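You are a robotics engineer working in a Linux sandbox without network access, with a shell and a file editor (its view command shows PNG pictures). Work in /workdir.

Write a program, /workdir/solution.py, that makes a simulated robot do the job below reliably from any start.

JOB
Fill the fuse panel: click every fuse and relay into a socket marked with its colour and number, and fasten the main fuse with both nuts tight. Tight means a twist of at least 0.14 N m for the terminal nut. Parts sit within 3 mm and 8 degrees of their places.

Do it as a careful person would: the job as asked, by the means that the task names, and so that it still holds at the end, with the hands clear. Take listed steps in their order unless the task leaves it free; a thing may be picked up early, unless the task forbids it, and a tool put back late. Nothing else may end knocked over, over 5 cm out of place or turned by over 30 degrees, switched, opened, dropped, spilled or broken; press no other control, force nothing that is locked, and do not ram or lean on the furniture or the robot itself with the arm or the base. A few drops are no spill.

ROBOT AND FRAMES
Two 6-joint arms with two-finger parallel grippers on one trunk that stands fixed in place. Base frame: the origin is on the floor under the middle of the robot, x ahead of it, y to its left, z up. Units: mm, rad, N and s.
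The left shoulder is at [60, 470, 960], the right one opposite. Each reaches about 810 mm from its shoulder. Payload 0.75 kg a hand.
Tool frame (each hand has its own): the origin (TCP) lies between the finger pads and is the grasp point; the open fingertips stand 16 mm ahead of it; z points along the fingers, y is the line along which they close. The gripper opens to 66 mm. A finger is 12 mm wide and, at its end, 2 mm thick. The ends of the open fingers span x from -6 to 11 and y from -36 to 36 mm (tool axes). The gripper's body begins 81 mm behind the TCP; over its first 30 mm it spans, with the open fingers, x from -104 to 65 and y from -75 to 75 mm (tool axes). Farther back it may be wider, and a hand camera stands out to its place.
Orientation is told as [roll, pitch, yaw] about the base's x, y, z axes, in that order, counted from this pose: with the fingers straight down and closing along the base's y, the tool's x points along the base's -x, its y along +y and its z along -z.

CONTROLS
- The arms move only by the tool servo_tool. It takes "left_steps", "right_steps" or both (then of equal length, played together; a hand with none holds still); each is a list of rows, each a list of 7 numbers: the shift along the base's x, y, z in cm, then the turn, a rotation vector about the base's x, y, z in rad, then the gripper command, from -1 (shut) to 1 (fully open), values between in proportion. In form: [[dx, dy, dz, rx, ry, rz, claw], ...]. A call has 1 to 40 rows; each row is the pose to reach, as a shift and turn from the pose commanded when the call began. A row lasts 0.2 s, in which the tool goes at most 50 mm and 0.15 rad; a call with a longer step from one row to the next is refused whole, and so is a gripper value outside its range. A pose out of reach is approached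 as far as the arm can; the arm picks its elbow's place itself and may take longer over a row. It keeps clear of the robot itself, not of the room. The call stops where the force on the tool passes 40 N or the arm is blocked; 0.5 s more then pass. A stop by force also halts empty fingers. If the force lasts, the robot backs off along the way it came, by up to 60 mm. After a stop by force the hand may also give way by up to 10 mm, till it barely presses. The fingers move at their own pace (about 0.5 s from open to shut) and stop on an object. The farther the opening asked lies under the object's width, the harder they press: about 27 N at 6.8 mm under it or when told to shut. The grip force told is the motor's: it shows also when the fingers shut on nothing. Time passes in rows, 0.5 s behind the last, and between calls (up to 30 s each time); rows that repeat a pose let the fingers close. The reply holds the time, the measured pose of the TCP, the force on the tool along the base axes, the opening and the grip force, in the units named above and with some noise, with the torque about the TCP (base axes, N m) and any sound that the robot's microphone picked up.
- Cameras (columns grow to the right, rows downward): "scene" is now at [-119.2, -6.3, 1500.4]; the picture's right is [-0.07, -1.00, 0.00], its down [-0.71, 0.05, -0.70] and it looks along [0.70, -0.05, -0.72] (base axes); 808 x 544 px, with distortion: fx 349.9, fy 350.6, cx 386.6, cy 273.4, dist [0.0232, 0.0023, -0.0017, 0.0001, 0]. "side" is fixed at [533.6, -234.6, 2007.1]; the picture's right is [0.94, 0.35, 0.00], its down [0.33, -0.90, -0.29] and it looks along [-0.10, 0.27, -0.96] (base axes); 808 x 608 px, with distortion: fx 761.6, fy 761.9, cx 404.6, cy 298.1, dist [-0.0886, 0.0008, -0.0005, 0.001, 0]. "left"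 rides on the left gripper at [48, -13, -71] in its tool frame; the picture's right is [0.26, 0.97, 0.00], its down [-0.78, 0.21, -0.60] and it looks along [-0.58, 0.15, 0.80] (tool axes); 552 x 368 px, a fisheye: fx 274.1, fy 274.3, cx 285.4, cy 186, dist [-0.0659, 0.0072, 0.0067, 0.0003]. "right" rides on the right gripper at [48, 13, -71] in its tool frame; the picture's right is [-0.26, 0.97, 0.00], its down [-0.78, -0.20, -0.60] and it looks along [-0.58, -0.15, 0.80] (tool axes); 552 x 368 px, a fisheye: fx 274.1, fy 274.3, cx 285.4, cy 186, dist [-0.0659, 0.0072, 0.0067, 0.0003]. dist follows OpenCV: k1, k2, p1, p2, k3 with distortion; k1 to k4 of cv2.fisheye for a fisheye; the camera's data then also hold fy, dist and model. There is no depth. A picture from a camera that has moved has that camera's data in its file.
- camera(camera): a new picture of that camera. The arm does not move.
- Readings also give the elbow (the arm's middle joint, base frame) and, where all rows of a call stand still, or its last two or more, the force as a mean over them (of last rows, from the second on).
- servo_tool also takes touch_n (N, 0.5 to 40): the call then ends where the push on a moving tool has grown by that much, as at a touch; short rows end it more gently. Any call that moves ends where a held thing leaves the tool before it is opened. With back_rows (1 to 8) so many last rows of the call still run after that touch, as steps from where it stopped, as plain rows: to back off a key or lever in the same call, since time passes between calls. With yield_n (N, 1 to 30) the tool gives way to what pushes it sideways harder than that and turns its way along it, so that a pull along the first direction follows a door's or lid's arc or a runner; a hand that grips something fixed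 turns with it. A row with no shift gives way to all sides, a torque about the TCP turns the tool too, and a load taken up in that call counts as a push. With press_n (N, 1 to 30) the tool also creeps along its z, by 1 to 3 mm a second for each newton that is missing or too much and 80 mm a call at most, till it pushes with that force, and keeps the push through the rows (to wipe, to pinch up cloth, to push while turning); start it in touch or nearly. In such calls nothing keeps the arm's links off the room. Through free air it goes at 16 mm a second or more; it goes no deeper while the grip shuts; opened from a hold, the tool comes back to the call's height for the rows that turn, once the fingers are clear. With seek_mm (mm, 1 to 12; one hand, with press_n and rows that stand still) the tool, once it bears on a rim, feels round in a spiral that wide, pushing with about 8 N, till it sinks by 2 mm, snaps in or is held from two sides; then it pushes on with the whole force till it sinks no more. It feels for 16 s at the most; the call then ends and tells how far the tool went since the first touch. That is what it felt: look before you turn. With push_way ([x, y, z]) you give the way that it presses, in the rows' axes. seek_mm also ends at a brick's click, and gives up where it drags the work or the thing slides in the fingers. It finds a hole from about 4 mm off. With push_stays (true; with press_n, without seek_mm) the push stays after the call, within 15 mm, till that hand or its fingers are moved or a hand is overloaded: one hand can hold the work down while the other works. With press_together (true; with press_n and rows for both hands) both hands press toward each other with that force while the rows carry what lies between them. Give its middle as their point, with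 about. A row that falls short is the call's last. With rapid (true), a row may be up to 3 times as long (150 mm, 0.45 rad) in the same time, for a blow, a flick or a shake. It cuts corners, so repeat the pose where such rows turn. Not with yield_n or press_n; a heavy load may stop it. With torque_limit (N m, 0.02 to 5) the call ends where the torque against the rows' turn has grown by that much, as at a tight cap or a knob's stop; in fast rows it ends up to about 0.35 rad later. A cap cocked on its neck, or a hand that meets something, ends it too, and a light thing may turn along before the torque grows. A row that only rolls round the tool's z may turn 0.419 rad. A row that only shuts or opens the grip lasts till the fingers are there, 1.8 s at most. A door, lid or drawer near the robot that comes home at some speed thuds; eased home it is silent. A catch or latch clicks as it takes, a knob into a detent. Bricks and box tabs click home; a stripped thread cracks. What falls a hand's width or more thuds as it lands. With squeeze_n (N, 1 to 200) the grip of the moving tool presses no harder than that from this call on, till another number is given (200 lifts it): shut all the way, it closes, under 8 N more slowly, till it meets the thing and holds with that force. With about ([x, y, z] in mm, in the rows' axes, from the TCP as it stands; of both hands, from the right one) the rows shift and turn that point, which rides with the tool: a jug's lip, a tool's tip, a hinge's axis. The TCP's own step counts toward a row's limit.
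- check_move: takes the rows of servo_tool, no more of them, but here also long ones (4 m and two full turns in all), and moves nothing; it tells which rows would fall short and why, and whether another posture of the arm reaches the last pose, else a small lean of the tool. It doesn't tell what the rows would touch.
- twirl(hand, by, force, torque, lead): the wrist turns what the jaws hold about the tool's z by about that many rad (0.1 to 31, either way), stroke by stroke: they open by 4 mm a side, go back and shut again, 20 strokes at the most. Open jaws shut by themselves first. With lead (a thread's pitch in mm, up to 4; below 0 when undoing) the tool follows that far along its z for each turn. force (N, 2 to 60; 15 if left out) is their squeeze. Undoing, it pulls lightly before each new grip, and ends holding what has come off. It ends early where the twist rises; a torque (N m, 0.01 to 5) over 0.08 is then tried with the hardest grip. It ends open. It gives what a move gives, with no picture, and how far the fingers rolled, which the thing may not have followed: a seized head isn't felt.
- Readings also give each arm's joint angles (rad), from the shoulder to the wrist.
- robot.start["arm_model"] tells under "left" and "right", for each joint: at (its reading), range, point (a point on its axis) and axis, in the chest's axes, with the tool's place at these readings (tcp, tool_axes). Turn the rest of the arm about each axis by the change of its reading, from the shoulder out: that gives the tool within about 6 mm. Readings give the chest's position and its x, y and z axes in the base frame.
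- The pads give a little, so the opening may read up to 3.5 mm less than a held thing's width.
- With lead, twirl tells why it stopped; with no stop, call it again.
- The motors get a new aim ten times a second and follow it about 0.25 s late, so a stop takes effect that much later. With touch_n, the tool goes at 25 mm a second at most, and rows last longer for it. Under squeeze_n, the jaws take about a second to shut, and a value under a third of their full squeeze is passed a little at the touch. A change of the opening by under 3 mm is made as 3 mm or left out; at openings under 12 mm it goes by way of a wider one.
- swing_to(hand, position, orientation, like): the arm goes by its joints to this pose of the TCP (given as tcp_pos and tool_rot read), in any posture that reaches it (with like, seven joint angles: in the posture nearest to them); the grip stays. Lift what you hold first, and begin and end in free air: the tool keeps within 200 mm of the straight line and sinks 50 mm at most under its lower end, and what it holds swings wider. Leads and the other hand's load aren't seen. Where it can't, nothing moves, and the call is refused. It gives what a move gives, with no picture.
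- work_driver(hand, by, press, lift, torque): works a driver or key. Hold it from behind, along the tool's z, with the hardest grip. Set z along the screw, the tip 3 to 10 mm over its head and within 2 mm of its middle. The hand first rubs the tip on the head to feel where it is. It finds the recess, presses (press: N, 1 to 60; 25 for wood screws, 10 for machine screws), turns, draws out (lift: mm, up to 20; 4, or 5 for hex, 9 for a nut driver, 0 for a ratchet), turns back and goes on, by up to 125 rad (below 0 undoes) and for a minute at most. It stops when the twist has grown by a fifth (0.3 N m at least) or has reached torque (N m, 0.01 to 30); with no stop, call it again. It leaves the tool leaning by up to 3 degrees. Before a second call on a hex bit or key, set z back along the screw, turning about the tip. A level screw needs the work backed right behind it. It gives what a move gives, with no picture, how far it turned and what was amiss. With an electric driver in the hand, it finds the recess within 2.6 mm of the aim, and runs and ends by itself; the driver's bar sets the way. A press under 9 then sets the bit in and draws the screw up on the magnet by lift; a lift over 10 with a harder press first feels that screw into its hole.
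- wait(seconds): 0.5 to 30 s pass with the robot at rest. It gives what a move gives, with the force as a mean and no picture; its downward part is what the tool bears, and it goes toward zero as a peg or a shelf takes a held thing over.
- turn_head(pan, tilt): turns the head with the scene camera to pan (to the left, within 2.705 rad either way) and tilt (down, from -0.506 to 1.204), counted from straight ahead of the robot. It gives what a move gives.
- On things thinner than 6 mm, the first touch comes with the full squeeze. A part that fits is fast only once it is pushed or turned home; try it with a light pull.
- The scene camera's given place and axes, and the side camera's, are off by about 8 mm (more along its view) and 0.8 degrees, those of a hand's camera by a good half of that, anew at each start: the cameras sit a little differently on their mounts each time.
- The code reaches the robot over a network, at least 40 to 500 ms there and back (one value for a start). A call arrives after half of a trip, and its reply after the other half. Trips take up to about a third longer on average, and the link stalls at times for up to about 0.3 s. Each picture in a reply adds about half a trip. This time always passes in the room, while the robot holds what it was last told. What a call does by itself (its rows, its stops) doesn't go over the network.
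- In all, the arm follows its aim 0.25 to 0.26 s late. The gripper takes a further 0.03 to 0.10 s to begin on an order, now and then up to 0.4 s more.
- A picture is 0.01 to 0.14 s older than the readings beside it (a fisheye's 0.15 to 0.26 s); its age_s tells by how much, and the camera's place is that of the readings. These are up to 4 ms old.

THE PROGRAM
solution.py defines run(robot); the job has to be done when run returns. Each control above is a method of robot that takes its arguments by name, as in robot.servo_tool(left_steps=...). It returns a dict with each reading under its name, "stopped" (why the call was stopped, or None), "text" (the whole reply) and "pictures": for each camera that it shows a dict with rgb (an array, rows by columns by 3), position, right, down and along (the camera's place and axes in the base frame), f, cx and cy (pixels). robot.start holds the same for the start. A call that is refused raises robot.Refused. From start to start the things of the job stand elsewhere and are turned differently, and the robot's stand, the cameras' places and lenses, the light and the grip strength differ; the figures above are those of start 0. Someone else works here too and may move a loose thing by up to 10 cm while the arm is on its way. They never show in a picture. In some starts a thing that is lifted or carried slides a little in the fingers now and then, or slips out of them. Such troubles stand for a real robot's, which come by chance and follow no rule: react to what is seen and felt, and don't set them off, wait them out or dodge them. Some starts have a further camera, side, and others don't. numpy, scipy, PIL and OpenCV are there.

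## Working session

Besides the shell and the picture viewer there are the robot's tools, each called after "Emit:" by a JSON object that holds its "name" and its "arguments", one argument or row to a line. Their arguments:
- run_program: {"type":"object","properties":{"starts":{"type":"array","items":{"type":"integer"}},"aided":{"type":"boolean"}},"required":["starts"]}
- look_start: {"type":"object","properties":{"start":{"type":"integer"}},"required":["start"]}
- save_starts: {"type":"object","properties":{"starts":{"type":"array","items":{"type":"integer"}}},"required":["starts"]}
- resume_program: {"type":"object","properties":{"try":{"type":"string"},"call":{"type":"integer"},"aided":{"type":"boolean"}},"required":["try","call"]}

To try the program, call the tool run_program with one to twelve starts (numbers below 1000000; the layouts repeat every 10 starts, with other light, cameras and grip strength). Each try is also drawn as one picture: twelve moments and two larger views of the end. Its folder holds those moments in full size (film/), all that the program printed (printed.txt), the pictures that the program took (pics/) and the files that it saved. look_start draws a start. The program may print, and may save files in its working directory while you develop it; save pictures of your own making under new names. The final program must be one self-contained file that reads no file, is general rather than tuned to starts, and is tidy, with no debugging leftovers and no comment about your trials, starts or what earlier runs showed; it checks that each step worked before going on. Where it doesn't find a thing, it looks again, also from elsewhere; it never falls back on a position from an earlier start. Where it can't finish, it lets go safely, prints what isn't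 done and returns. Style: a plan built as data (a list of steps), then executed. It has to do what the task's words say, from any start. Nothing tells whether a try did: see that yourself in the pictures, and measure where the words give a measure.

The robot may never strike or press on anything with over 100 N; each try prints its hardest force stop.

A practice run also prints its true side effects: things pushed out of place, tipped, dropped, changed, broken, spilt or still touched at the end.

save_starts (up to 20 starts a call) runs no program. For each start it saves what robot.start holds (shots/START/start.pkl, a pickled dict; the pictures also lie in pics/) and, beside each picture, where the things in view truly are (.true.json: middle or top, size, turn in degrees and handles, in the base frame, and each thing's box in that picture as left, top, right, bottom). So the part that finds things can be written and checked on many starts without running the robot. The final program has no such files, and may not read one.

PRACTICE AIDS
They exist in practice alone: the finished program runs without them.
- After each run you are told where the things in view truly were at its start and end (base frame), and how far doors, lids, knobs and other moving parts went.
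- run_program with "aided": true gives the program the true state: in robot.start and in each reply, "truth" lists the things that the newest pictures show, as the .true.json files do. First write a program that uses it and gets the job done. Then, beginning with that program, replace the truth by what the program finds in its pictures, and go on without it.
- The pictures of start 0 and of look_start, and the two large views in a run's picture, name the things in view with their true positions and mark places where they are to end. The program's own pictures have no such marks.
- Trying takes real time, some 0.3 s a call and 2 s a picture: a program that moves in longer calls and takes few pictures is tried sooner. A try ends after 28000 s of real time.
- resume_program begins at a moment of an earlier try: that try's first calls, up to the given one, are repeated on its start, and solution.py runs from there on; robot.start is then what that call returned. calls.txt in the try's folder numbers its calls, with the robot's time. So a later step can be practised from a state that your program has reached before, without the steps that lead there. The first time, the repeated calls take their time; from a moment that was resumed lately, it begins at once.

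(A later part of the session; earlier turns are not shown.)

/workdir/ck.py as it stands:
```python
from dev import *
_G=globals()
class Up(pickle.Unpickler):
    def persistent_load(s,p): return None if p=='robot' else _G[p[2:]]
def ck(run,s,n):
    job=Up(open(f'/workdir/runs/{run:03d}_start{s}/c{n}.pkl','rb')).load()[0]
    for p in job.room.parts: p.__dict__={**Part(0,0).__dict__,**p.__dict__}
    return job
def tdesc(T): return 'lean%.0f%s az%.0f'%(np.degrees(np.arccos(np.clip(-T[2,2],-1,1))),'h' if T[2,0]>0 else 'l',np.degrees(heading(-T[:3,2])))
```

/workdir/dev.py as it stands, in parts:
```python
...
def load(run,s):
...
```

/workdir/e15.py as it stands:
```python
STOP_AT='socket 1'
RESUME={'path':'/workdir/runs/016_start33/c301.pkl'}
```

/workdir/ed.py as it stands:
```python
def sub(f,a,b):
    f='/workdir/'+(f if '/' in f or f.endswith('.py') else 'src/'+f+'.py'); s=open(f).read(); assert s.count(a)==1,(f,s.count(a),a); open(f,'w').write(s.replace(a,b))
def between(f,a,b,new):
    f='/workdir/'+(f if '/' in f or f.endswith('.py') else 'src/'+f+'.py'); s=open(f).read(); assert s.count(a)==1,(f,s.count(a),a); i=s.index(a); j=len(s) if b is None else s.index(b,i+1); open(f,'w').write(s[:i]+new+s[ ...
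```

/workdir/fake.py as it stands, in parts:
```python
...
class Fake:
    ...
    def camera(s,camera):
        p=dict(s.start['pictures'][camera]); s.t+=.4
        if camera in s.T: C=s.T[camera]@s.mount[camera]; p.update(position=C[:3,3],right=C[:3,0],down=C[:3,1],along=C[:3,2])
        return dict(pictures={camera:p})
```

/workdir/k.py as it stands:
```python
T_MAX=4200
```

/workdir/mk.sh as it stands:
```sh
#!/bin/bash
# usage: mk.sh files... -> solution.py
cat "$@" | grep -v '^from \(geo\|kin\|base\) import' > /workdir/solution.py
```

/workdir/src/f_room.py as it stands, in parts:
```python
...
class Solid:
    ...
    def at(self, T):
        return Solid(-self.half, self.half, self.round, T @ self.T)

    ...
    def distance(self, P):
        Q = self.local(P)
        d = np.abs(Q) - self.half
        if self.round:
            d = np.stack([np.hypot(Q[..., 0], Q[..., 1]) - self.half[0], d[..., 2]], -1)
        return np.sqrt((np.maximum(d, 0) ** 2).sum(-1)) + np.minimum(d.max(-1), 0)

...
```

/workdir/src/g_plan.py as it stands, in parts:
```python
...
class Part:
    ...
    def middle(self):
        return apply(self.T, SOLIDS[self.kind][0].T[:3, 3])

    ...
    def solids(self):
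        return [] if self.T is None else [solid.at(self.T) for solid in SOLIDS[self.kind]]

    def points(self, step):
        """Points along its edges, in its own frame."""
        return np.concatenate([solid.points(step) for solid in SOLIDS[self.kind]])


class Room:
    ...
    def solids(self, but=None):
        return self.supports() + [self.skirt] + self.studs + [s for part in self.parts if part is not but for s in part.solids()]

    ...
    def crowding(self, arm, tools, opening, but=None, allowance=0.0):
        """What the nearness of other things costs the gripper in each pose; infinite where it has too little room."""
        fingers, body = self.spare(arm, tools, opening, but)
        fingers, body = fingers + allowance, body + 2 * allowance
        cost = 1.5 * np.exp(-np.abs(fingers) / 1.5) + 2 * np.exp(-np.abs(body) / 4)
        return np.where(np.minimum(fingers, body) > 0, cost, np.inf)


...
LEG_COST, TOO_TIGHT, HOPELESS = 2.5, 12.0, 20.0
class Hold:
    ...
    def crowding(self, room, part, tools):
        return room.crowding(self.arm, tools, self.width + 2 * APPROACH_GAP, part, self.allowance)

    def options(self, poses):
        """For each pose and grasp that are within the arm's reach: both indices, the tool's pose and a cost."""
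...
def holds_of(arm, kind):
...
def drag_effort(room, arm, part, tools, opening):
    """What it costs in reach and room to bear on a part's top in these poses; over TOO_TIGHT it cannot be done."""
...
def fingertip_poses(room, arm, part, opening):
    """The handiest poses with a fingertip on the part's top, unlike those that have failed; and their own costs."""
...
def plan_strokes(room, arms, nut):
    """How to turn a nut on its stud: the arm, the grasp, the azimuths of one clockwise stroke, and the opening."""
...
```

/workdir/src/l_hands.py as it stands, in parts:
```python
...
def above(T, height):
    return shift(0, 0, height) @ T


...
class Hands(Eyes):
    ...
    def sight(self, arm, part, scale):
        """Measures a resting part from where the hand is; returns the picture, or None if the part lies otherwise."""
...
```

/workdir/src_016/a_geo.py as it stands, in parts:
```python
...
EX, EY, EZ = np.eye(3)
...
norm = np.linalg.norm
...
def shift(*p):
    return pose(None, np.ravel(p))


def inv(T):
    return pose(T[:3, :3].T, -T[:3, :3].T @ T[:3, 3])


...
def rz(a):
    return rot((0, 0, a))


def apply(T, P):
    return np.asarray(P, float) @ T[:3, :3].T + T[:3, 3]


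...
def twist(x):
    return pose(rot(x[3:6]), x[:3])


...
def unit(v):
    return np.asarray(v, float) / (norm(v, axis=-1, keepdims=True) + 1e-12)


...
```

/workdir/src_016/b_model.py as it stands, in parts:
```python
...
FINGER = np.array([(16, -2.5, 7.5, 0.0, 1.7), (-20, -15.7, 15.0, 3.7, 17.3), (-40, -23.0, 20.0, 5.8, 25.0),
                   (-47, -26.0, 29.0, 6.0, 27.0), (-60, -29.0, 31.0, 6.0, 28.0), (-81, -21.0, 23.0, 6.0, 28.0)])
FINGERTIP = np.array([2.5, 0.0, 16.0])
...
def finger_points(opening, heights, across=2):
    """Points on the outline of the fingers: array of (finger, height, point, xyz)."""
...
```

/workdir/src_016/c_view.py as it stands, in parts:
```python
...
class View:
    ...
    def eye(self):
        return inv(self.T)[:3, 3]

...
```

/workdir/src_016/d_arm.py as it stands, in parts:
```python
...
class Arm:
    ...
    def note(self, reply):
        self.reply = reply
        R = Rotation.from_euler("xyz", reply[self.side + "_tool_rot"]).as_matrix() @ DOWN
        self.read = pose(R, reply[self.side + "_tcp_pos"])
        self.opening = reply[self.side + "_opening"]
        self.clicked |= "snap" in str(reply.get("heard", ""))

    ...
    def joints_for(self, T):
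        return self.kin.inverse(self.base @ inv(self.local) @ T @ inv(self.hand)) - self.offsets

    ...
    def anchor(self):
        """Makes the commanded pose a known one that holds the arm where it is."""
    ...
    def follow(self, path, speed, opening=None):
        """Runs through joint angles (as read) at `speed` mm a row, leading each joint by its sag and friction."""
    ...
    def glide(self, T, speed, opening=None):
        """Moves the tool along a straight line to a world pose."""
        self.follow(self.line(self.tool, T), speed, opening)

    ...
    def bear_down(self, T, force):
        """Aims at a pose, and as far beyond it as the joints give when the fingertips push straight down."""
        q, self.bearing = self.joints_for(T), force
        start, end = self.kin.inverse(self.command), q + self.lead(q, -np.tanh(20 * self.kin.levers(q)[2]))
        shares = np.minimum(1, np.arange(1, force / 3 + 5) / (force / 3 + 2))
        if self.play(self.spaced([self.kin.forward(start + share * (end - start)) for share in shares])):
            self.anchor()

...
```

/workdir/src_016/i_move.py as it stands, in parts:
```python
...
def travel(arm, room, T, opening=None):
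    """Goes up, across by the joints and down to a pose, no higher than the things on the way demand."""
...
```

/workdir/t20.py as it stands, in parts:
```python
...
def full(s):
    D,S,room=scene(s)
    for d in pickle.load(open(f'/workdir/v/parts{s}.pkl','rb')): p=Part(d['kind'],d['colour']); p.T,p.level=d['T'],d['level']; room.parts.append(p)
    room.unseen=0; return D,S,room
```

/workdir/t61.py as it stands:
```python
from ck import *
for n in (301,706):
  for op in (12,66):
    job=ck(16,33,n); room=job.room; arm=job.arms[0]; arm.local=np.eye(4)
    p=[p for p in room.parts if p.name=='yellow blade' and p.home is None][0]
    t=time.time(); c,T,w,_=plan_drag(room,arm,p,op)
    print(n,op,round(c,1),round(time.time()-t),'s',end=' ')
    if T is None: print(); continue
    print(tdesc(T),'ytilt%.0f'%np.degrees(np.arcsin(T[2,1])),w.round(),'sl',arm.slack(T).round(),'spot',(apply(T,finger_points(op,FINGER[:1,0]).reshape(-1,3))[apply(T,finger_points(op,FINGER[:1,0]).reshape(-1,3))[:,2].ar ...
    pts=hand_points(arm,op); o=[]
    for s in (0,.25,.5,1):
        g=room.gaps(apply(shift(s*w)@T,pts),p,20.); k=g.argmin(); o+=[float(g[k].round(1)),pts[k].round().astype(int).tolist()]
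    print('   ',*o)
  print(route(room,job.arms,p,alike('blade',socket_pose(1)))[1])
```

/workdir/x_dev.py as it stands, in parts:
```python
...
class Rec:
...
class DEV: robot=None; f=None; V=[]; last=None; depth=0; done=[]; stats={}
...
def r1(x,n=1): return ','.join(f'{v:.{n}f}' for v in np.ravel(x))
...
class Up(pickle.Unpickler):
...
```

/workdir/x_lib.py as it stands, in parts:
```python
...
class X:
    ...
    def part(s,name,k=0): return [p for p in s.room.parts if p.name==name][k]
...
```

```bash
cd /workdir && cat ed.py && python - <<'E'
from ed import *
between('src/g_plan.py','def plan_drag(','def plan_strokes(','''def pinch_effort(room, arm, part, move):
    """The mean cost of pinching a part that has been slid by `move`, give or take a little; far off it is hopeless."""
    end = apply(move, part.middle)
    errors = [twist(sign * np.array(x)) for x in ((6, 0, 0, 0, 0, 0), (0, 6, 0, 0, 0, 0), (0, 0, 0, 0, 0, 0.14)) for sign in (-1, 1)]
    places = np.array([shift(end) @ error @ shift(-part.middle) @ part.T for error in errors])
    least = np.full(len(places), HOPELESS + norm(arm.shoulder - end) / 20)
    for hold in holds_of(arm, part.kind):
        i, _, tools, cost = hold.options(places)
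        np.minimum.at(least, i, cost + hold.crowding(room, part, tools))
    return least.mean()


def plan_drag(room, arm, part, opening):
    """For a part that no grasp gets at: a cost, the pose with a fingertip on its top, and where to slide it."""
    P, obstacles, best = apply(part.T, part.points(5)), room.solids(part)[1:], (np.inf, None, None, opening)
    tools, costs = fingertip_poses(room, arm, part, opening)
    gap = min(2.0, min(solid.distance(P).min() for solid in obstacles) - 0.5)
    for angle in np.radians(range(0, 360, 8)):
        way, worst = rz(angle) @ EX, np.zeros(len(tools))
        for length in range(0, 241, 10):
            move = shift(length * way)
            worst = np.maximum(worst, drag_effort(room, arm, part, move @ tools, opening))
            k = (worst + costs).argmin()
            effort = (worst + costs)[k] / 3 + length / 60
            if (worst.min() > TOO_TIGHT or effort > best[0]
                    or room.area.distance(apply(move, part.middle)) > max(-30, room.area.distance(part.middle))
                    or min(solid.distance(P + length * way).min() for solid in obstacles) < gap):
                break
            if length:
                best = min(best, (effort + pinch_effort(room, arm, part, move), tools[k], length * way, opening), key=first)
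    return best


''')
E
./mk.sh src/*.py x_dev.py k.py e15.py; cat dev.py | head -20; time python t61.py
```

```text
def sub(f,a,b):
    f='/workdir/'+(f if '/' in f or f.endswith('.py') else 'src/'+f+'.py'); s=open(f).read(); assert s.count(a)==1,(f,s.count(a),a); open(f,'w').write(s.replace(a,b))
def between(f,a,b,new):
    f='/workdir/'+(f if '/' in f or f.endswith('.py') else 'src/'+f+'.py'); s=open(f).read(); assert s.count(a)==1,(f,s.count(a),a); i=s.index(a); j=len(s) if b is None else s.index(b,i+1); open(f,'w').write(s[:i]+new+s[j:])
import pickle, json, glob, sys, time
for _f in sorted(glob.glob('/workdir/src/[a-y]_*.py')): exec(compile(open(_f).read(),_f,'exec'))
np.set_printoptions(suppress=True,linewidth=180)
def save(n,im): cv2.imwrite(f'/workdir/v/{n}.png',np.ascontiguousarray(np.clip(np.nan_to_num(im),0,255).astype(np.uint8)[...,::-1] if im.ndim==3 else im))
def grid(ims,n):
    ims=[np.clip(np.nan_to_num(i),0,255).astype(np.uint8) for i in ims]; h=max(i.shape[0] for i in ims); w=max(i.shape[1] for i in ims)
    ims=[np.pad(i,((0,h-i.shape[0]),(0,w-i.shape[1]),(0,0))) for i in ims]
    while len(ims)%n: ims.append(ims[0]*0)
    return np.vstack([np.hstack(ims[i:i+n]) for i in range(0,len(ims),n)])
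def start(s): return pickle.load(open(f'/workdir/shots/{s}/start.pkl','rb'))
def loadpic(path):
    p=json.load(open(path+'.json')); p['rgb']=cv2.imread(path+'.png')[...,::-1].copy(); return p
class FakeRobot:
    def __init__(s,n): s.start=start(n)
def fat(d):
    v=View.__new__(View); v.__dict__.update(d); v.raw=v.__dict__.pop("rgb")
    r,c=np.indices(v.rgb.shape[:2]); v.bare=np.hypot(c-v.c[0],r-v.c[1])>.99*v.f[0] if v.fisheye else np.zeros(r.shape,bool); v.hidden=v.bare.copy(); v.likeness={}; return v
def loadarm(s,h,state):
    a=Arm(FakeRobot(s if s<20 else s%10),h); a.__dict__.update(state); return a
def load(run,s):
301 12 9.6 3 s lean43l az141 ytilt-10 [ 35. 197.   0.] sl 2.0 spot [-7.  3.  4.]
    5.0 [15, -16, -18] 9.8 [15, -22, -18] 7.6 [11, -16, -3] 9.9 [8, 8, 16]
301 66 9.4 2 s lean42l az164 ytilt0 [ 35. 197.   0.] sl 3.0 spot [-3.  4.  5.]
    5.6 [17, -53, -27] 9.9 [8, -35, 16] 9.9 [8, -35, 16] 9.9 [8, -35, 16]
inf
706 12 inf 0 s 
706 66 60.3 1 s lean55l az122 ytilt-29 [-14.  14.   0.] sl 0.0 spot [-2.  7.  4.]
    5.4 [29, 39, -47] 2.5 [29, 39, -47] 3.7 [11, -39, -3] 1.5 [9, -38, 8]
inf
real	0m9.767s
user	0m11.533s
sys	0m0.239s
```

Emit:
{"name": "resume_program", "arguments": {
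  "try": "016_start33",
  "call": 301
}}

```text
start 33: the program ran to its end; ended at 782 s after 13 calls; force stops 0; side effects: none; picture: runs/026_start33/film.png
truly, at the start (base frame, mm): main fuse middle [545.0, 200.0, 826.0], turned -15.0 degrees; green blade fuse middle [544.0, 320.0, 804.0], turned 163.0 degrees; yellow blade fuse middle [456.0, 181.0, 804.0], turned -27.0 degrees; blue blade fuse middle [500.0, 318.0, 804.0], turned -25.0 degrees; orange blade fuse middle [458.0, 110.0, 804.0], turned 118.0 degrees; yellow blade fuse middle [702.0, 108.0, 804.0], turned -55.0 degrees; red blade fuse middle [553.0, 411.0, 804.0], turned -49.0 degrees; green blade fuse middle [646.0, 382.0, 804.0], turned -88.0 degrees; orange blade fuse middle [589.0, 331.0, 804.0], turned -46.0 degrees; pink cartridge fuse middle [553.0, -159.0, 819.0], turned -93.0 degrees; yellow cartridge fuse middle [602.0, -257.0, 819.0], turned -93.0 degrees; green cartridge fuse middle [497.0, -204.0, 819.0], turned -93.0 degrees; pink cartridge fuse middle [548.0, -255.0, 819.0], turned -93.0 degrees; red cartridge fuse middle [607.0, -161.0, 819.0], turned -93.0 degrees; black relay middle [494.0, -252.0, 825.0], turned -93.0 degrees; white relay middle [604.0, -209.0, 825.0], turned -93.0 degrees
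truly, at the end (base frame, mm): main fuse middle [586.0, 244.0, 826.0], turned 7.0 degrees; green blade fuse middle [531.0, 350.0, 804.0], turned -167.0 degrees; yellow blade fuse middle [531.0, 21.0, 828.0], turned -90.0 degrees; blue blade fuse middle [531.0, 79.0, 828.0], turned -90.0 degrees; orange blade fuse middle [531.0, -66.0, 828.0], turned 90.0 degrees; yellow blade fuse middle [701.0, 109.0, 804.0], turned -60.0 degrees; red blade fuse middle [530.0, -8.0, 828.0], turned -90.0 degrees; green blade fuse middle [531.0, -37.0, 829.0], turned -90.0 degrees; orange blade fuse middle [531.0, 50.0, 828.0], turned -90.0 degrees; pink cartridge fuse middle [553.0, -159.0, 819.0], turned -93.0 degrees; yellow cartridge fuse middle [602.0, -257.0, 819.0], turned -93.0 degrees; green cartridge fuse middle [497.0, -204.0, 819.0], turned -93.0 degrees; pink cartridge fuse middle [548.0, -255.0, 819.0], turned -93.0 degrees; red cartridge fuse middle [607.0, -161.0, 819.0], turned -93.0 degrees; black relay middle [494.0, -252.0, 825.0], turned -93.0 degrees; white relay middle [604.0, -209.0, 825.0], turned -93.0 degrees
178 MB 11 steps 782 s 52 real {'DRAG': 2, 'FIND': 1, 'TRACKFAIL': 2, 'TROUBLE': 1, 'BACKOFF': 1, 'FAILED': 1}
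```

```bash
cd /workdir && cat e.sh; cat x_dev.py; tail -n 40 runs/026_start33/ev.txt | cut -c1-220; cat runs/026_start33/calls.txt | tail -15 | cut -c1-200
```

```text
#!/bin/bash
# e.sh run start from to [grep -v pattern]
awk -v a=$3 -v b=$4 '$1>=a && $1<=b' /workdir/runs/$(printf %03d $1)_start$2/ev.txt | grep -Ev "${5:-^zzz}" | sed 's/ cartridge/ cart/; s/stopped in row [0-9]* ([a-z]* hand)//' | cut -c1-${6:-190}
# ---- dev only: logging, checkpoints
import pickle, time as _time, traceback, io, os
np.set_printoptions(suppress=True,linewidth=220)
M6=np.array([1,1,1,1e3,1e3,1e3]); _G=globals()
class Rec:
    def __init__(s,robot,n=0): s.robot=robot; s.start=robot.start; s.n=n; s.log=[]; s.t=0; s.Refused=robot.Refused
    def __getattr__(s,name):
        f=getattr(s.robot,name)
        def call(**k):
            r=f(**k); s.n+=1; s.t=r.get('t',s.t)
            s.log.append(dict(n=s.n,name=name,args=k,r={a:b for a,b in r.items() if a not in('pictures','truth','text')}))
            if r.get('heard'): ev('HEARD',r['heard'])
            if r.get('stopped') and 'press_n' not in k: ev('STOP',r['stopped'])
            return r
        return call
class DEV: robot=None; f=None; V=[]; last=None; depth=0; done=[]; stats={}
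def ev(*a):
    DEV.f.write(f'{DEV.robot.n} {DEV.robot.t:.0f} '+' '.join(str(x) for x in a)+'\n'); DEV.f.flush(); DEV.stats[a[0]]=DEV.stats.get(a[0],0)+1
def r1(x,n=1): return ','.join(f'{v:.{n}f}' for v in np.ravel(x))
def r6(T): x=untwist(T); return r1(x[:3])+' '+r1(np.degrees(x[3:]))
def tdesc(T): return 'lean%.0f%s az%.0f'%(np.degrees(np.arccos(np.clip(-T[2,2],-1,1))),'h' if T[2,0]>0 else 'l',np.degrees(heading(-T[:3,2])))
class Pk(pickle.Pickler):
    def persistent_id(s,o):
        if isinstance(o,type) and (_G.get(o.__name__) is o or o is _Job) and o.__name__!='Rotation': return 'c:'+o.__name__
        if isinstance(o,Rec): return 'robot'
class Up(pickle.Unpickler):
    def persistent_load(s,p): return DEV.robot if p=='robot' else _G[p[2:]]
def checkpoint(job):
    views,job.views=job.views,[]
    for a in job.arms: a.reply={k:v for k,v in a.reply.items() if k not in('pictures','truth')}
    with open(f'c{DEV.robot.n}.pkl','wb') as f: Pk(f).dump((job,DEV.done,DEV.robot.n))
    job.views=views
def wrapm(cls,name,pre=None,post=None):
    f=getattr(cls,name) if cls else _G[name]
    def g(*a,**k):
        x=pre(*a,**k) if pre else None
        r=f(*a,**k)
        if post: post(r,x,*a,**k)
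        return r
    if cls: setattr(cls,name,g)
    else: _G[name]=g
def _look(v,x,arm):
    v.n,v.h,v.fits=DEV.robot.n,arm.side,[]; DEV.V.append(v.__dict__ and {'n':v.n}); v.meta=DEV.V[-1]; v.meta.update(h=v.h,q=v.q,opening=v.opening,neutral=v.neutral,fits=v.fits,T=v.T,tool=v.tool,mount=arm.mount)
wrapm(Arm,'look',post=_look)
def _pf(r,x,arm,v,*a,**k):
    if not hasattr(v,'pf') or r.good>1.3*v.pf[0]: v.pf=(r.good,r.seen,untwist(r.X))
wrapm(None,'fit_panel',post=_pf)
def _look2(v,x,job,arm): v.meta.update(T=v.T,tool=v.tool,pf=v.pf,placed=v.placed,parts=[(p.kind,p.colour,p.T) for p in job.room.parts if p.T is not None]); DEV.view=v
wrapm(Eyes,'look',post=_look2)
def _fit(r,x,kind,T,views,*a,**k):
    DEV.last=r
    if len(views)==1 and hasattr(views[0],'fits'): views[0].fits.append((kind,r[0],r[1].good,r[1].seen))
wrapm(None,'fit_part',post=_fit)
def pfs(v): return 'panel %d/%d %s'%(v.pf[0],v.pf[1],r1(v.pf[2][:3])) if v.pf[1]>30 else ''
wrapm(Eyes,'track',pre=lambda j,p,*a:p.T,post=lambda r,T,j,p,vs,*a:(len(vs)==1 or not r) and ev('track' if r else 'TRACKFAIL',p.name,f'{DEV.last[1].good}/{DEV.last[1].seen}',r1((DEV.last[0]-T)[:3,3]),r1(np.degrees(rotvec(DEV.last[0]@inv(T)))),pfs(vs[-1]) if vs else 'noviews'))
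wrapm(None,'fit_held',post=lambda r,x,*a:setattr(DEV,'held',r[1]))
wrapm(Hands,'gauge',pre=lambda j,p,*a:p.H,post=lambda v,H,j,p,*a:ev('gauge',p.name,'%d/%d'%(DEV.held.good,DEV.held.seen),'d%.1f'%DEV.held.X[2,3],'n%d'%len(v.fits),r6(shift(-FINGERTIP)@p.H@inv(H)@shift(FINGERTIP)),'op',p.arm.opening,pfs(v)))
wrapm(Hands,'pick',pre=lambda j,p,l:ev('pick',p.name,l.arm.side,l.width,r1(p.middle,0),tdesc(l.source@l.G),'sl%.0f'%l.arm.slack(l.source@l.G),'->',r1(l.target[:3,3],0),tdesc(l.target@l.G),'last' if l.last else ''))
wrapm(Hands,'put_down',pre=lambda j,p,T,*a:ev('put',p.name,r1(T[:3,3],0),tdesc(T@inv(p.H))))
wrapm(Hands,'hover',post=lambda r,x,j,p,T,*h:r or ev('HOVERFAIL',p.name,'sl%.0f'%p.arm.slack(T@inv(p.H))))
wrapm(Hands,'set_aside',pre=lambda j,p:ev('ASIDE',p.name))
wrapm(Job,'lift_off',pre=lambda j,p,*a:ev('LIFTOFF',p.name))
wrapm(Hands,'release',pre=lambda j,p:ev('release',p.name,r6(p.arm.tool@p.H)))
wrapm(Hands,'drag',pre=lambda j,p,d:ev('DRAG',p.name,r1(p.middle,0)),post=lambda r,x,j,p,d:ev('dragged',r1(p.middle,0)))
wrapm(None,'plan_drag',post=lambda r,x,room,a,p,o:ev('dragplan',round(r[0],1),*(() if r[1] is None else (tdesc(r[1]),r1(r[2],0),o,'sl%.0f'%a.slack(r[1])))))
wrapm(None,'plan_strokes',post=lambda r,x,*a:ev('strokes',r[0].side,tdesc(r[1]),len(r[2]),r[3]))
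wrapm(Hands,'back_off',pre=lambda j:ev('BACKOFF','op',j.busy.opening))
wrapm(Eyes,'find',pre=lambda j,p,n:ev('FIND',p.name,r1(n,0)),post=lambda r,x,j,p,n:ev('found',r1(p.middle,0),r1(p.T[2,:3],2),p.level))
wrapm(Eyes,'follow_panel',pre=lambda j,M:ev('rebase',r6(M)))
wrapm(Eyes,'recheck_panel',pre=lambda j,a:ev('RECHECK'))
wrapm(None,'measure',post=lambda r,x,*a:DEV.m.append(r[0]))
wrapm(None,'detect',pre=lambda *a,**k:setattr(DEV,'m',[]),post=lambda r,x,p,*a,**k:ev('detect' if r else 'undetected',p.name,r1(sorted(DEV.m)[::-1][:3],2),*((r1(p.middle,0),r1(p.T[2,:3],2)) if r else ())))
wrapm(Eyes,'take_stock',post=lambda r,x,j,*a:ev('stock',len(j.views),[r1(h.T[:2,3],0) for h in j.room.holders],[p.name for p in j.room.parts if p.T is None]))
wrapm(Job,'press',pre=lambda j,p,g,*a,**k:r6(shift(-g[:3,3])@p.arm.tool@p.H@pose(g[:3,:3].T)),post=lambda r,x,j,p,g,*a,**k:ev('press',p.name,tdesc(p.arm.tool),x,'=>',r6(shift(-g[:3,3])@p.arm.tool@p.H@pose(g[:3,:3].T)),'CLICK' if p.arm.clicked else '','' if len(a)>1 and a[1] else 'plain','F',r1(DEV.robot.log[-2]['r'][p.arm.side+'_contact_force'],0),(DEV.robot.log[-2]['r']['stopped'] or '').split(': ',1)[-1].replace('it sank and bears again, or is held from two sides; the commanded pose is now the measured one','sank')[:70]))
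def _grip(a,o):
    if o>0 and a.claw==-1 and a.load is None and hasattr(DEV,'view') and DEV.view.fits and DEV.view.fits[-1][0]=='nut': ev('stroke','z%.1f'%DEV.view.fits[-1][1][2,3],'%d/%d'%DEV.view.fits[-1][2:],'tw%.2f'%(np.dot(a.reply[a.side+'_moment'],a.read[:3,2])/a.read[2,2]),'op',a.opening,r1(apply(a.tool,FINGERTIP)),'F',r1(a.reply[a.side+'_contact_force'],0))
wrapm(Arm,'grip',pre=_grip,post=lambda r,x,a,o:o==0 and a.load is None and not(DEV.view.fits and DEV.view.fits[-1][0]=='nut' and DEV.view.fits[-1][1][2,3]>3) and ev('grip','op',a.opening,'F',a.reply[a.side+'_grip_force'],r1(apply(a.tool,FINGERTIP))))
def _probe(r,x,job,stud):
    nut=job.nut_on(stud); arm,G,az,opening=DEV.strokes
    tools=lambda A,l=0:[shift(*STUDS[stud],nut.T[2,3]+l)@pose(rz(a))@G for a in A]
    if not PROBE: return
    travel(arm,job.room,tools(az,15)[0],opening); job.look(arm); arm.glide(tools(az)[0],5); play=arm.play
    for lim,closed in PROBE:
        if closed: arm.grip(0)
        arm.play=lambda c,o=None,**k:play(c,o,torque_limit=lim)
        try: arm.follow([arm.joints_for(T) for T in tools(az)],26)
        except Trouble: pass
        del arm.play
        rr=[c['r'] for c in DEV.robot.log if 'torque_limit' in c['args']][-1]
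        ev('probe',lim,closed,rr['stopped'],r1(rr[arm.side+'_moment'],2),'tw%.2f'%(np.dot(rr[arm.side+'_moment'],arm.read[:3,2])/arm.read[2,2]),'az%.2f'%wrap(heading(-arm.tool[:3,2])-az[0]))
        arm.grip(opening); now=az[0]+wrap(heading(-arm.tool[:3,2])-az[0]); arm.follow([arm.joints_for(T) for T in tools([a for a in az[::-1] if a>now-.05] or az[:1])],26)
    arm.glide(above(arm.tool,25),8)
PROBE=[]
wrapm(None,'plan_strokes',post=lambda r,x,*a:setattr(DEV,'strokes',r))
_fasten=Job.fasten
def _f2(job,stud):
    _fasten(job,stud); _probe(0,0,job,stud)
PLAN=[(v,[(t,_f2 if f is _fasten else f,*a) for t,f,*a in st]) for v,st in PLAN]
def _tr(s,*a): Exception.__init__(s,*a); ev('TROUBLE',*a)
Trouble.__init__=_tr
_attempt,_run,_Job=attempt,run,Job
def attempt(job,step):
    if step[0] in DEV.done: return None
    if STOP_AT and STOP_AT in step[0] or DEV.robot.t>T_MAX: raise SystemExit
    checkpoint(job); ev('STEP',step[0]); r=_attempt(job,step)
    if r is None: DEV.done.append(step[0])
    else: ev('FAILED',step[0],r)
    return r
RESUME={}; STOP_AT=None; T_MAX=7000
def run(robot):
    DEV.robot=Rec(robot); DEV.f=open('ev.txt','w'); t=_time.time(); global Job
    key=RESUME.get('path')
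    if key:
        job,DEV.done,DEV.robot.n=Up(open(key,'rb')).load(); Job=lambda r:job
        for p in job.room.parts: p.__dict__={**Part(0,0).__dict__,**p.__dict__}
    try: _run(DEV.robot)
    except SystemExit: pass
    except Exception: ev('CRASH',traceback.format_exc()); print(traceback.format_exc()[-700:])
    finally:
        pickle.dump(dict(V=DEV.V,log=DEV.robot.log),open('log.pkl','wb'))
        import resource; print(resource.getrusage(0).ru_maxrss//1024,'MB',len(DEV.done),'steps',round(DEV.robot.t),'s',round(_time.time()-t),'real',{k:v for k,v in DEV.stats.items() if k.isupper() and k not in('STEP','HEARD') or k in('press','rebase')})
301 0 STEP click a blade into socket 2
301 0 DRAG yellow blade 126,71,-25
301 0 dragplan 9.9 lean43l az141 35,197,0 12 sl1
301 0 dragplan 9.9 lean42l az160 35,197,0 66.0 sl5
303 750 track yellow blade 46/69 0.6,1.2,0.7 -0.2,-0.1,-2.2 
308 765 FIND yellow blade 145,196,-24
312 774 TRACKFAIL yellow blade 33/174 9.5,1.7,0.5 0.0,-0.0,-7.4 panel 83/83 0.3,-0.3,0.1
312 774 TRACKFAIL black main 29/131 0.3,4.1,-0.0 0.0,0.0,0.1 panel 83/83 0.3,-0.3,0.1
312 774 detect yellow blade 1.21 126,71,-28 0.00,1.00,0.00
312 774 detect black main 1.09 7,213,-6 0.01,-0.00,1.00
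312 774 stock 2 ['4,215', '-6,-239'] []
312 774 found 126,71,-28 0.00,1.00,0.00 True
312 774 dragged 126,71,-28
312 774 DRAG yellow blade 126,71,-28
312 774 dragplan 61.7 lean43l az146 2,70,0 12 sl-0
312 774 dragplan 59.8 lean53l az120 -10,1,0 66.0 sl1
312 774 TROUBLE the fingers cannot get at the yellow blade
312 774 BACKOFF op 65.7
314 782 FAILED click a blade into socket 2 the fingers cannot get at the yellow blade
300 736.8 s servo_tool
301 738.6 s servo_tool
302 749.6 s servo_tool
303 749.9 s camera
304 752.3 s servo_tool
305 754.4 s servo_tool
306 762.5 s servo_tool
307 763.4 s swing_to
308 765.3 s servo_tool
309 771.1 s servo_tool
310 771.4 s camera
311 773.5 s servo_tool
312 773.7 s camera
313 780.3 s swing_to
314 782.1 s servo_tool
```

```bash
cd /workdir && cat > t66.py <<'E'
from ck import *
run,s=int(sys.argv[1]),int(sys.argv[2]); a,b=int(sys.argv[3]),int(sys.argv[4])
L=pickle.load(open(f'/workdir/runs/{run:03d}_start{s}/log.pkl','rb'))
job=ck(16,33,301); arm=job.arms[0]; arm.local=np.eye(4)
for c in L['log']:
    if a<=c['n']<=b:
        r=c['r']
        if 'left_tcp_pos' not in r: print(c['n'],c['name']); continue
        arm.note(r); T=arm.tool
        P=apply(T,finger_points(arm.opening,FINGER[:1,0]).reshape(-1,3))
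        print(c['n'],c['name'],len(c['args'].get('left_steps',[])),tdesc(T),'low',P[P[:,2].argmin()].round(1),'tip',apply(T,FINGERTIP).round(1),'F',r['left_contact_force'],'op',arm.opening,r['stopped'])
E
python t66.py 26 33 302 308; cat ov.py | head -30
```

```text
302 servo_tool 14 lean43l az160 low [117.8  71.5   0.8] tip [132.9 102.8   4.2] F [1.9, -1.1, 3.6] op 65.7 None
303 camera
304 servo_tool 7 lean42l az158 low [141.9 137.3 -20.2] tip [132.5 103.8 -16.8] F [-14.7, 7.7, 4.7] op 65.7 None
305 servo_tool 6 lean43l az158 low [142.9 136.5 -21. ] tip [133.5 103.1 -17.4] F [1.7, -1.0, 7.6] op 65.7 None
306 servo_tool 36 lean42l az156 low [173.9 326.2 -26.4] tip [163.9 292.8 -22.8] F [5.9, -3.2, 0.8] op 65.9 None
307 swing_to 0 lean42l az156 low [174.2 326.4 -26.1] tip [164.3 293.2 -22.4] F [0.8, -0.5, -1.0] op 65.7 None
308 servo_tool 5 lean42l az157 low [175.1 327.   -5.9] tip [165.3 293.7  -2.3] F [-0.3, 0.2, -6.3] op 65.7 None
from dev import *
import os,re
def getlog(run,s): return pickle.load(open(f'/workdir/runs/{run:03d}_start{s}/log.pkl','rb'))
def getview(run,s,m):
    d=f'/workdir/runs/{run:03d}_start{s}/pics/'
    calls=[int(l.split()[0]) for l in open(d+'../calls.txt') if 'camera' in l]; pics=sorted((f[:-4] for f in glob.glob(d+'*.png') if not os.path.basename(f).startswith('000_') and re.match(r'\d+_(left|right|scene|side)\.png',os.path.basename(f))),key=lambda f:int(os.path.basename(f).split('_')[0]))
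    v=View(loadpic(pics[calls.index(m['n'])-len(calls)])); v.bare=v.hidden.copy(); v.q,v.opening,v.neutral,v.T,v.tool,v.h,v.n=m['q'],m['opening'],m['neutral'],m['T'],m['tool'],m['h'],m['n']; v.mount=m['mount']; v.meta=m
    for finger in apply(inv(v.mount), finger_points(v.opening, FINGER[:, 0])[:, :, :4]):
        for a, b in zip(finger, finger[1:]): v.hidden |= v.cover(np.r_[a, b])
    return v
def views(run,s,ns):
    L=getlog(run,s); M={m['n']:m for m in L['V']}; return [getview(run,s,M[n]) for n in ns]
def overlay(v,k=2,panel=True):
    im=cv2.resize(v.rgb,None,fx=k,fy=k,interpolation=cv2.INTER_CUBIC)
    if panel:
        P=np.concatenate([LABEL_EDGES]+SOCKET_EDGES)[:,0]; P=P[apply(v.T,P)[:,2]>5]; draw(v,P,im,k,(0,255,255),1)
    for kind,T,g,n in v.meta['fits'][-1:]:
        e=part_edges(kind,apply(inv(T),v.eye)); draw(v,apply(T,e[:,0]),im,k,(255,0,255),1)
    cv2.putText(im,str(v.n),(5,20),0,.7,(255,255,255),2)
    return im
def crop(v,half=26,px=420,fit=-1,T=None,kind=None):
    if T is None: kind,T,g,n=v.meta['fits'][fit]
    c=apply(T,(0,0,5)); im,pr=zoom(v,c,half,px,up=-v.T[1,:3]); e=part_edges(kind,apply(inv(T),v.eye))
    dots(im,pr(apply(T,e[:,0])),r=1); cv2.putText(im,str(v.n),(5,20),0,.7,(255,255,255),2); return im
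if __name__=='__main__':
    run,s=int(sys.argv[2]),int(sys.argv[3]); V=views(run,s,[int(x) for x in sys.argv[4:]])
    if sys.argv[1]=='full': save('o',grid([overlay(v,1.5 if len(V)>1 else 2.5) for v in V],min(2,len(V))))
    else: save('o',grid([crop(v) for v in V],min(4,len(V))))
def survey_views(run,s):
    ev=[l.split() for l in open(f'/workdir/runs/{run:03d}_start{s}/ev.txt')]
```

View /workdir/runs/026_start33/film.png

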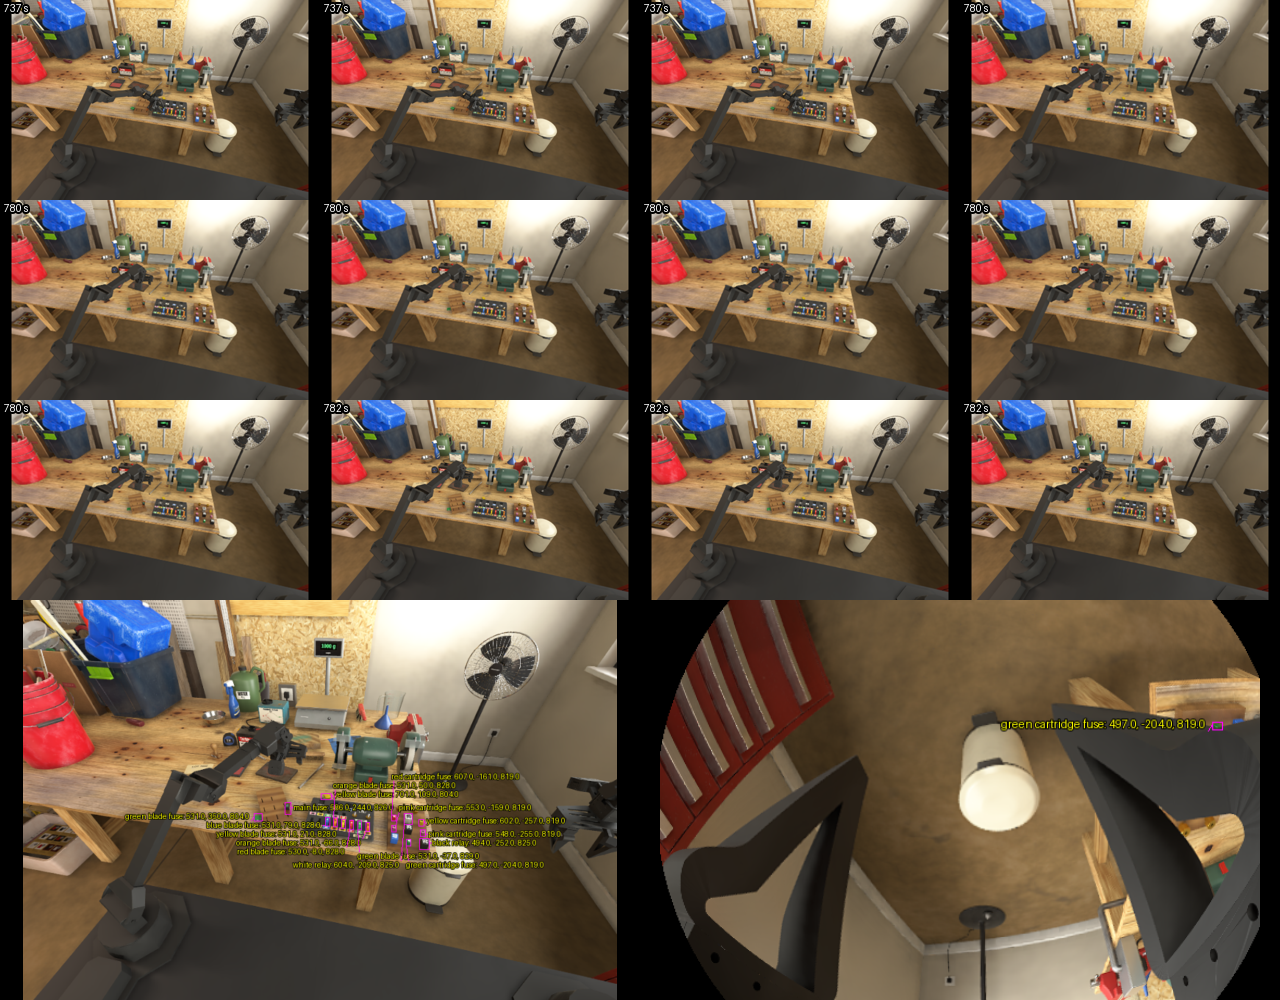

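```bash
cd /workdir && cat e16.py | head -60; cat src/f_room.py | sed -n 1,75p
```

```text
def run(robot):
    DEV.robot=Rec(robot); DEV.f=open('ev.txt','w')
    job,DEV.done,DEV.robot.n=Up(open('/workdir/runs/016_start33/c301.pkl','rb')).load()
    arm=job.arms[0]; room=job.room; out=[]
    try:
      for low,lean,tilt in [(True,35,0),(True,56,0),(True,56,-15),(True,56,15),(True,56,-28),(True,56,28),(True,66,0),(True,66,-15),(True,66,15),(True,66,-30),(True,66,30),(True,78,0),(True,78,-18),(True,78,18),
                            (False,35,0),(False,56,0),(False,56,-20),(False,56,20),(False,66,0),(False,60,-45),(False,60,45),(True,60,-45),(True,60,45),(True,60,-60),(True,35,0)]:
        best=None; pts=hand_points(arm,0)
        for az in np.radians(range(120,240,10)):
          for x in (20,60,100):
            R=leaning(az,np.radians(lean),low)@rz(np.arcsin(np.clip(np.sin(np.radians(tilt))/np.sin(np.radians(lean)),-1,1)))
            T=pose(R,(x,385,0)); T=shift(0,0,BENCH-apply(T,pts)[:,2].min())@T; P=apply(T,pts)
            if P[:,1].min()<285 or P[:,1].max()>480: continue
            sl=min(arm.slack(T),arm.slack(above(T,40)))
            if best is None or sl>best[0]: best=(sl,T)
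        if best is None or best[0]<3: print(low,lean,tilt,'no'); continue
        T=best[1]; travel(arm,room,above(T,28),0); arm.glide(above(T,14),5); arm.glide(above(T,-8),3)
        P=apply(arm.tool,pts); k=P[:,2].argmin(); d=-arm.tool[2,:3]; out.append((d,arm.tool[2,3]-BENCH))
        print(int(low),lean,tilt,'d',r1(d,2),'support %.1f model %.1f'%(arm.tool[2,3]-BENCH,(pts@d).max()),r1(pts[k],0),'F%.1f'%arm.reply['left_contact_force'][2])
        arm.glide(above(T,28),8)
    except Exception: print(traceback.format_exc()[-600:])
    pickle.dump(out,open('/workdir/v/support.pkl','wb'))
# ----------------------------------------------------------------------------------------------
# Solids: what hides what, what touches what, and which edges show.
# ----------------------------------------------------------------------------------------------

def box_points(low, high, step):
    """Points along the edges of a box."""
    axes = [np.linspace(a, b, max(2, int(np.ceil((b - a) / step)) + 1)) for a, b in zip(low, high)]
    P = np.stack(np.meshgrid(*axes, indexing="ij"), -1).reshape(-1, 3)
    return P[((P == low) | (P == high)).sum(1) >= 2]


HAND_BODY = np.concatenate(
    [box_points(np.array(low), np.array(high), 26) for low, high in (
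        ((42, -26, -92), (58, 0, -69)), ((-25, -78, -115), (25, 78, -81)), ((-40, -40, -200), (40, 40, -115)))]
    + [[(66, y, z) for y in (-26, -13, 0) for z in (-84, -105)]]
    + [[(x, y, z) for y in (-22, 0, 22)] for x, z in ((-104, -97), (-112, -119), (-83, -105), (-62, -112))])
FINGER_HEIGHTS = np.array([16.0, 12, 8, 3, -3, -10, -18, -27, -37, -47, -60, -72])


def hand_points(arm, opening):
    return np.r_[finger_points(opening, FINGER_HEIGHTS, 3).reshape(-1, 3), HAND_BODY * (1, arm.sign, 1)]


class Solid:
    """A box, or an upright cylinder that fills it, between two corners in the frame T."""

    def __init__(self, low, high, is_round=False, T=np.eye(4)):
        low, high = np.array(low, float), np.array(high, float)
        self.T, self.half, self.round = T @ shift((low + high) / 2), (high - low) / 2, is_round

    def at(self, T):
        return Solid(-self.half, self.half, self.round, T @ self.T)

    def local(self, P):
        return (P - self.T[:3, 3]) @ self.T[:3, :3]

    def distance(self, P):
        Q = self.local(P)
        d = np.abs(Q) - self.half
        if self.round:
            d = np.stack([np.hypot(Q[..., 0], Q[..., 1]) - self.half[0], d[..., 2]], -1)
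        return np.sqrt((np.maximum(d, 0) ** 2).sum(-1)) + np.minimum(d.max(-1), 0)

    def entry(self, eye, P, grow=0.0):
        """The share of the way from the eye to each point at which the solid is met; infinite if it is not."""
        a, half = self.local(eye), self.half + grow
        d = self.local(P) - a + 1e-9
        ends = (-half - a) / d, (half - a) / d
        enter, leave = np.minimum(*ends).max(-1), np.maximum(*ends).min(-1)
        if self.round:
            dd = (d[..., :2] ** 2).sum(-1)
            middle = -(d[..., :2] @ a[:2]) / dd
            square = middle ** 2 - (a[:2] @ a[:2] - half[0] ** 2) / dd
            chord = np.sign(square) * np.sqrt(np.abs(square))
            enter, leave = np.maximum(enter, middle - chord), np.minimum(leave, middle + chord)
        return np.where((enter < leave) & (enter > 0), enter, np.inf)

    def points(self, step):
        if not self.round:
            return apply(self.T, box_points(-self.half, self.half, step))
        ring = np.array([(np.cos(a), np.sin(a), z) for a in np.arange(12) * np.pi / 6 for z in (-1, 1)])
        return apply(self.T, ring * self.half)

    def edges(self, eye, step=2.0):
        """The edges and outlines that face the eye, except those that it cannot tell from a neighbour."""
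        eye, half, spec = self.local(eye), self.half - min(0.25, self.half.min() / 4), []
        if self.round:
            side = np.arccos(min(1, half[0] / norm(eye[:2])))
            for a in heading(eye) + np.array([-side, side]):
                out = np.array([np.cos(a), np.sin(a), 0])
                count = int(half[2] * norm(unit(eye)[:2]) + 0.5)
                spec.append(((out - 0.7 * EZ) * half, (out + 0.7 * EZ) * half, out, count))
            for out, end in itertools.product(circle(0, 0, 0, 1, 28)[:, 0], (-1, 1)):
                p = (out + end * EZ) * half
                wall, lid = unit(eye - p) @ out * half[2], unit(eye - p)[2] * end * half[0]
```

```bash
cd /workdir && cat > e17.py <<'E'
def run(robot):
    DEV.robot=Rec(robot); DEV.f=open('ev.txt','w')
    job,DEV.done,DEV.robot.n=Up(open('/workdir/runs/016_start33/c301.pkl','rb')).load()
    for p in job.room.parts: p.__dict__={**Part(0,0).__dict__,**p.__dict__}
    arm=job.arms[0]; room=job.room; part=[p for p in room.parts if p.name=='yellow blade' and p.home is None][0]
    def truth():
        r=robot.camera(camera='left'); t=[x for x in r['truth'] if 'yellow blade' in x['name']]
        t=[x for x in t if x['middle'][0]>650]
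        return np.array(t[0]['middle']) if t else None
    def low(): P=apply(arm.tool,finger_points(arm.opening,FINGER[:1,0]).reshape(-1,3)); P=P[norm(P[:,:2]-part.middle[:2],axis=1)<norm(P[:,:2]-part.middle[:2],axis=1).min()+12]; return P[P[:,2].argmin()]
    def say(t): print(t,r1(low()),'F',r1(arm.reply['left_contact_force'],0),'M',r1(arm.reply['left_moment'],2),'tr',truth())
    try:
      for opening in (66,):
        cost,tool,way,opening=plan_drag(room,arm,part,opening); G=inv(part.T)@tool
        travel(arm,room,above(tool,20),opening); job.sight(arm,part,1.0); tool=part.T@G; print(tdesc(tool),r1(part.middle))
        # beside the blade
        T=shift(0,32,0)@tool; arm.glide(above(T,8),5); say('over'); arm.glide(above(T,-2),4); say('-2'); arm.bear_down(above(T,-2),4); say('bear'); arm.anchor(); arm.glide(above(T,15),5)
        arm.glide(above(tool,15),5); arm.glide(above(tool,4),4); say('over'); arm.glide(above(tool,-1),4); say('-1'); arm.bear_down(tool,4); say('bear')
        for k in range(1,6):
            arm.follow([arm.joints_for(shift(unit(way)*5*k)@tool)],6); say('drag%d'%(5*k))
        arm.anchor(); arm.glide(above(arm.tool,22),6)
    except Exception: print(traceback.format_exc()[-600:])
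E
./mk.sh src/*.py x_dev.py k.py e17.py; grep -h '"name"' -A3 shots/3/*left.true.json shots/3/pics/*left.true.json 2>/dev/null| head -8; ls shots/3 shots/3/pics | head -20
```

```text
{"time_s": 0.0, "things": [{"name": "main fuse", "centre": [545.0, 200.0, 826.0], "size": [68.0, 17.0, 14.0], "yaw": -15.0, "tilt": 0, "foot_top_z": [819.0, 833.0], "box": [262, 208, 291, 241]}, {"name": "green blade fuse", "centre": [544.0, 320.0, 804.0], "size": [9.0, 29.0, 34.0], "yaw": 163.0, "tilt": 90, "foot_top_z": [800.0, 809.0], "box": [340, 219, 361, 239]}, {"name": "yellow blade fuse", "centre": [456.0, 181.0, 804.0], "size": [9.0, 29.0, 34.0], "yaw": -27.0, "tilt": 90, "foot_top_z": [800.0, 809.0], "box": [262, 153, 294, 182]}, {"name": "blue blade fuse", "centre": [500.0, 318.0, 804.0], "size": [9.0, 29.0, 34.0], "yaw": -25.0, "tilt": 90, "foot_top_z": [800.0, 809.0], "box": [348, 201, 365, 219]}, {"name": "orange blade fuse", "centre": [458.0, 110.0, 804.0], "size": [9.0, 29.0, 34.0], "yaw": 118.0, "tilt": 90, "foot_top_z": [800.0, 809.0], "box": [211, 144, 242, 169]}, {"name": "yellow blade fuse", "centre": [702.0, 108.0, 804.0], "size": [9.0, 29.0, 34.0], "yaw": -55.0, "tilt": 90, "foot_top_z": [800.0, 809.0], "box": [198, 265, 220, 277]}, {"name": "red blade fuse", "centre": [553.0, 411.0, 804.0], "size": [9.0, 29.0, 34.0], "yaw": -49.0, "tilt": 90, "foot_top_z": [800.0, 809.0]}, {"name": "green blade fuse", "centre": [646.0, 382.0, 804.0], "size": [9.0, 29.0, 34.0], "yaw": -88.0, "tilt": 90, "foot_top_z": [800.0, 809.0], "box": [343, 263, 364, 277]}, {"name": "orange blade fuse", "centre": [589.0, 331.0, 804.0], "size": [9.0, 29.0, 34.0], "yaw": -46.0, "tilt": 90, "foot_top_z": [800.0, 809.0], "box": [332, 241, 354, 259]}, {"name": "pink cartridge fuse", "centre": [553.0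, -159.0, 819.0], "size": [12.0, 15.0, 28.0], "yaw": -93.0, "tilt": 0, "foot_top_z": [805.0, 833.0]}, {"name": "yellow cartridge fuse", "centre": [602.0, -257.0, 819.0], "size": [12.0, 15.0, 28.0], "yaw": -93.0, "tilt": 0, "foot_top_z": [805.0, 833.0]}, {"name": "green cartridge fuse", "centre": [497.0, -204.0, 819.0], "size": [12.0, 15.0, 28.0], "yaw": -93.0, "tilt": 0, "foot_top_z": [805.0, 833.0], "box": [41, 144, 53, 159]}, {"name": "pink cartridge fuse", "centre": [548.0, -255.0, 819.0], "size": [12.0, 15.0, 28.0], "yaw": -93.0, "tilt": 0, "foot_top_z": [805.0, 833.0]}, {"name": "red cartridge fuse", "centre": [607.0, -161.0, 819.0], "size": [12.0, 15.0, 28.0], "yaw": -93.0, "tilt": 0, "foot_top_z": [805.0, 833.0]}, {"name": "black relay", "centre": [494.0, -252.0, 825.0], "size": [22.0, 26.0, 36.0], "yaw": -93.0, "tilt": 0, "foot_top_z": [807.0, 843.0], "box": [19, 135, 39, 160]}, {"name": "white relay", "centre": [604.0, -209.0, 825.0], "size": [22.0, 26.0, 36.0], "yaw": -93.0, "tilt": 0, "foot_top_z": [807.0, 843.0]}]}
shots/3:
pics
start.pkl

shots/3/pics:
000_left.json
000_left.png
000_left.true.json
000_right.json
000_right.png
000_right.true.json
000_scene.json
000_scene.png
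000_scene.true.json
000_side.json
000_side.png
000_side.true.json
```

```bash
cd /workdir && python - <<'E'
from ed import *
sub('e17.py',"""t=[x for x in r['truth'] if 'yellow blade' in x['name']]
        t=[x for x in t if x['middle'][0]>650]
        return np.array(t[0]['middle']) if t else None""","""t=r['truth']; t=t['things'] if isinstance(t,dict) and 'things' in t else t
        t=[x for x in t if 'yellow blade' in x['name'] and x['centre'][0]>650]
        return (t[0]['centre'],t[0]['yaw'],t[0]['tilt']) if t else None""")
E
./mk.sh src/*.py x_dev.py k.py e17.py
```

```text
(no output)
```

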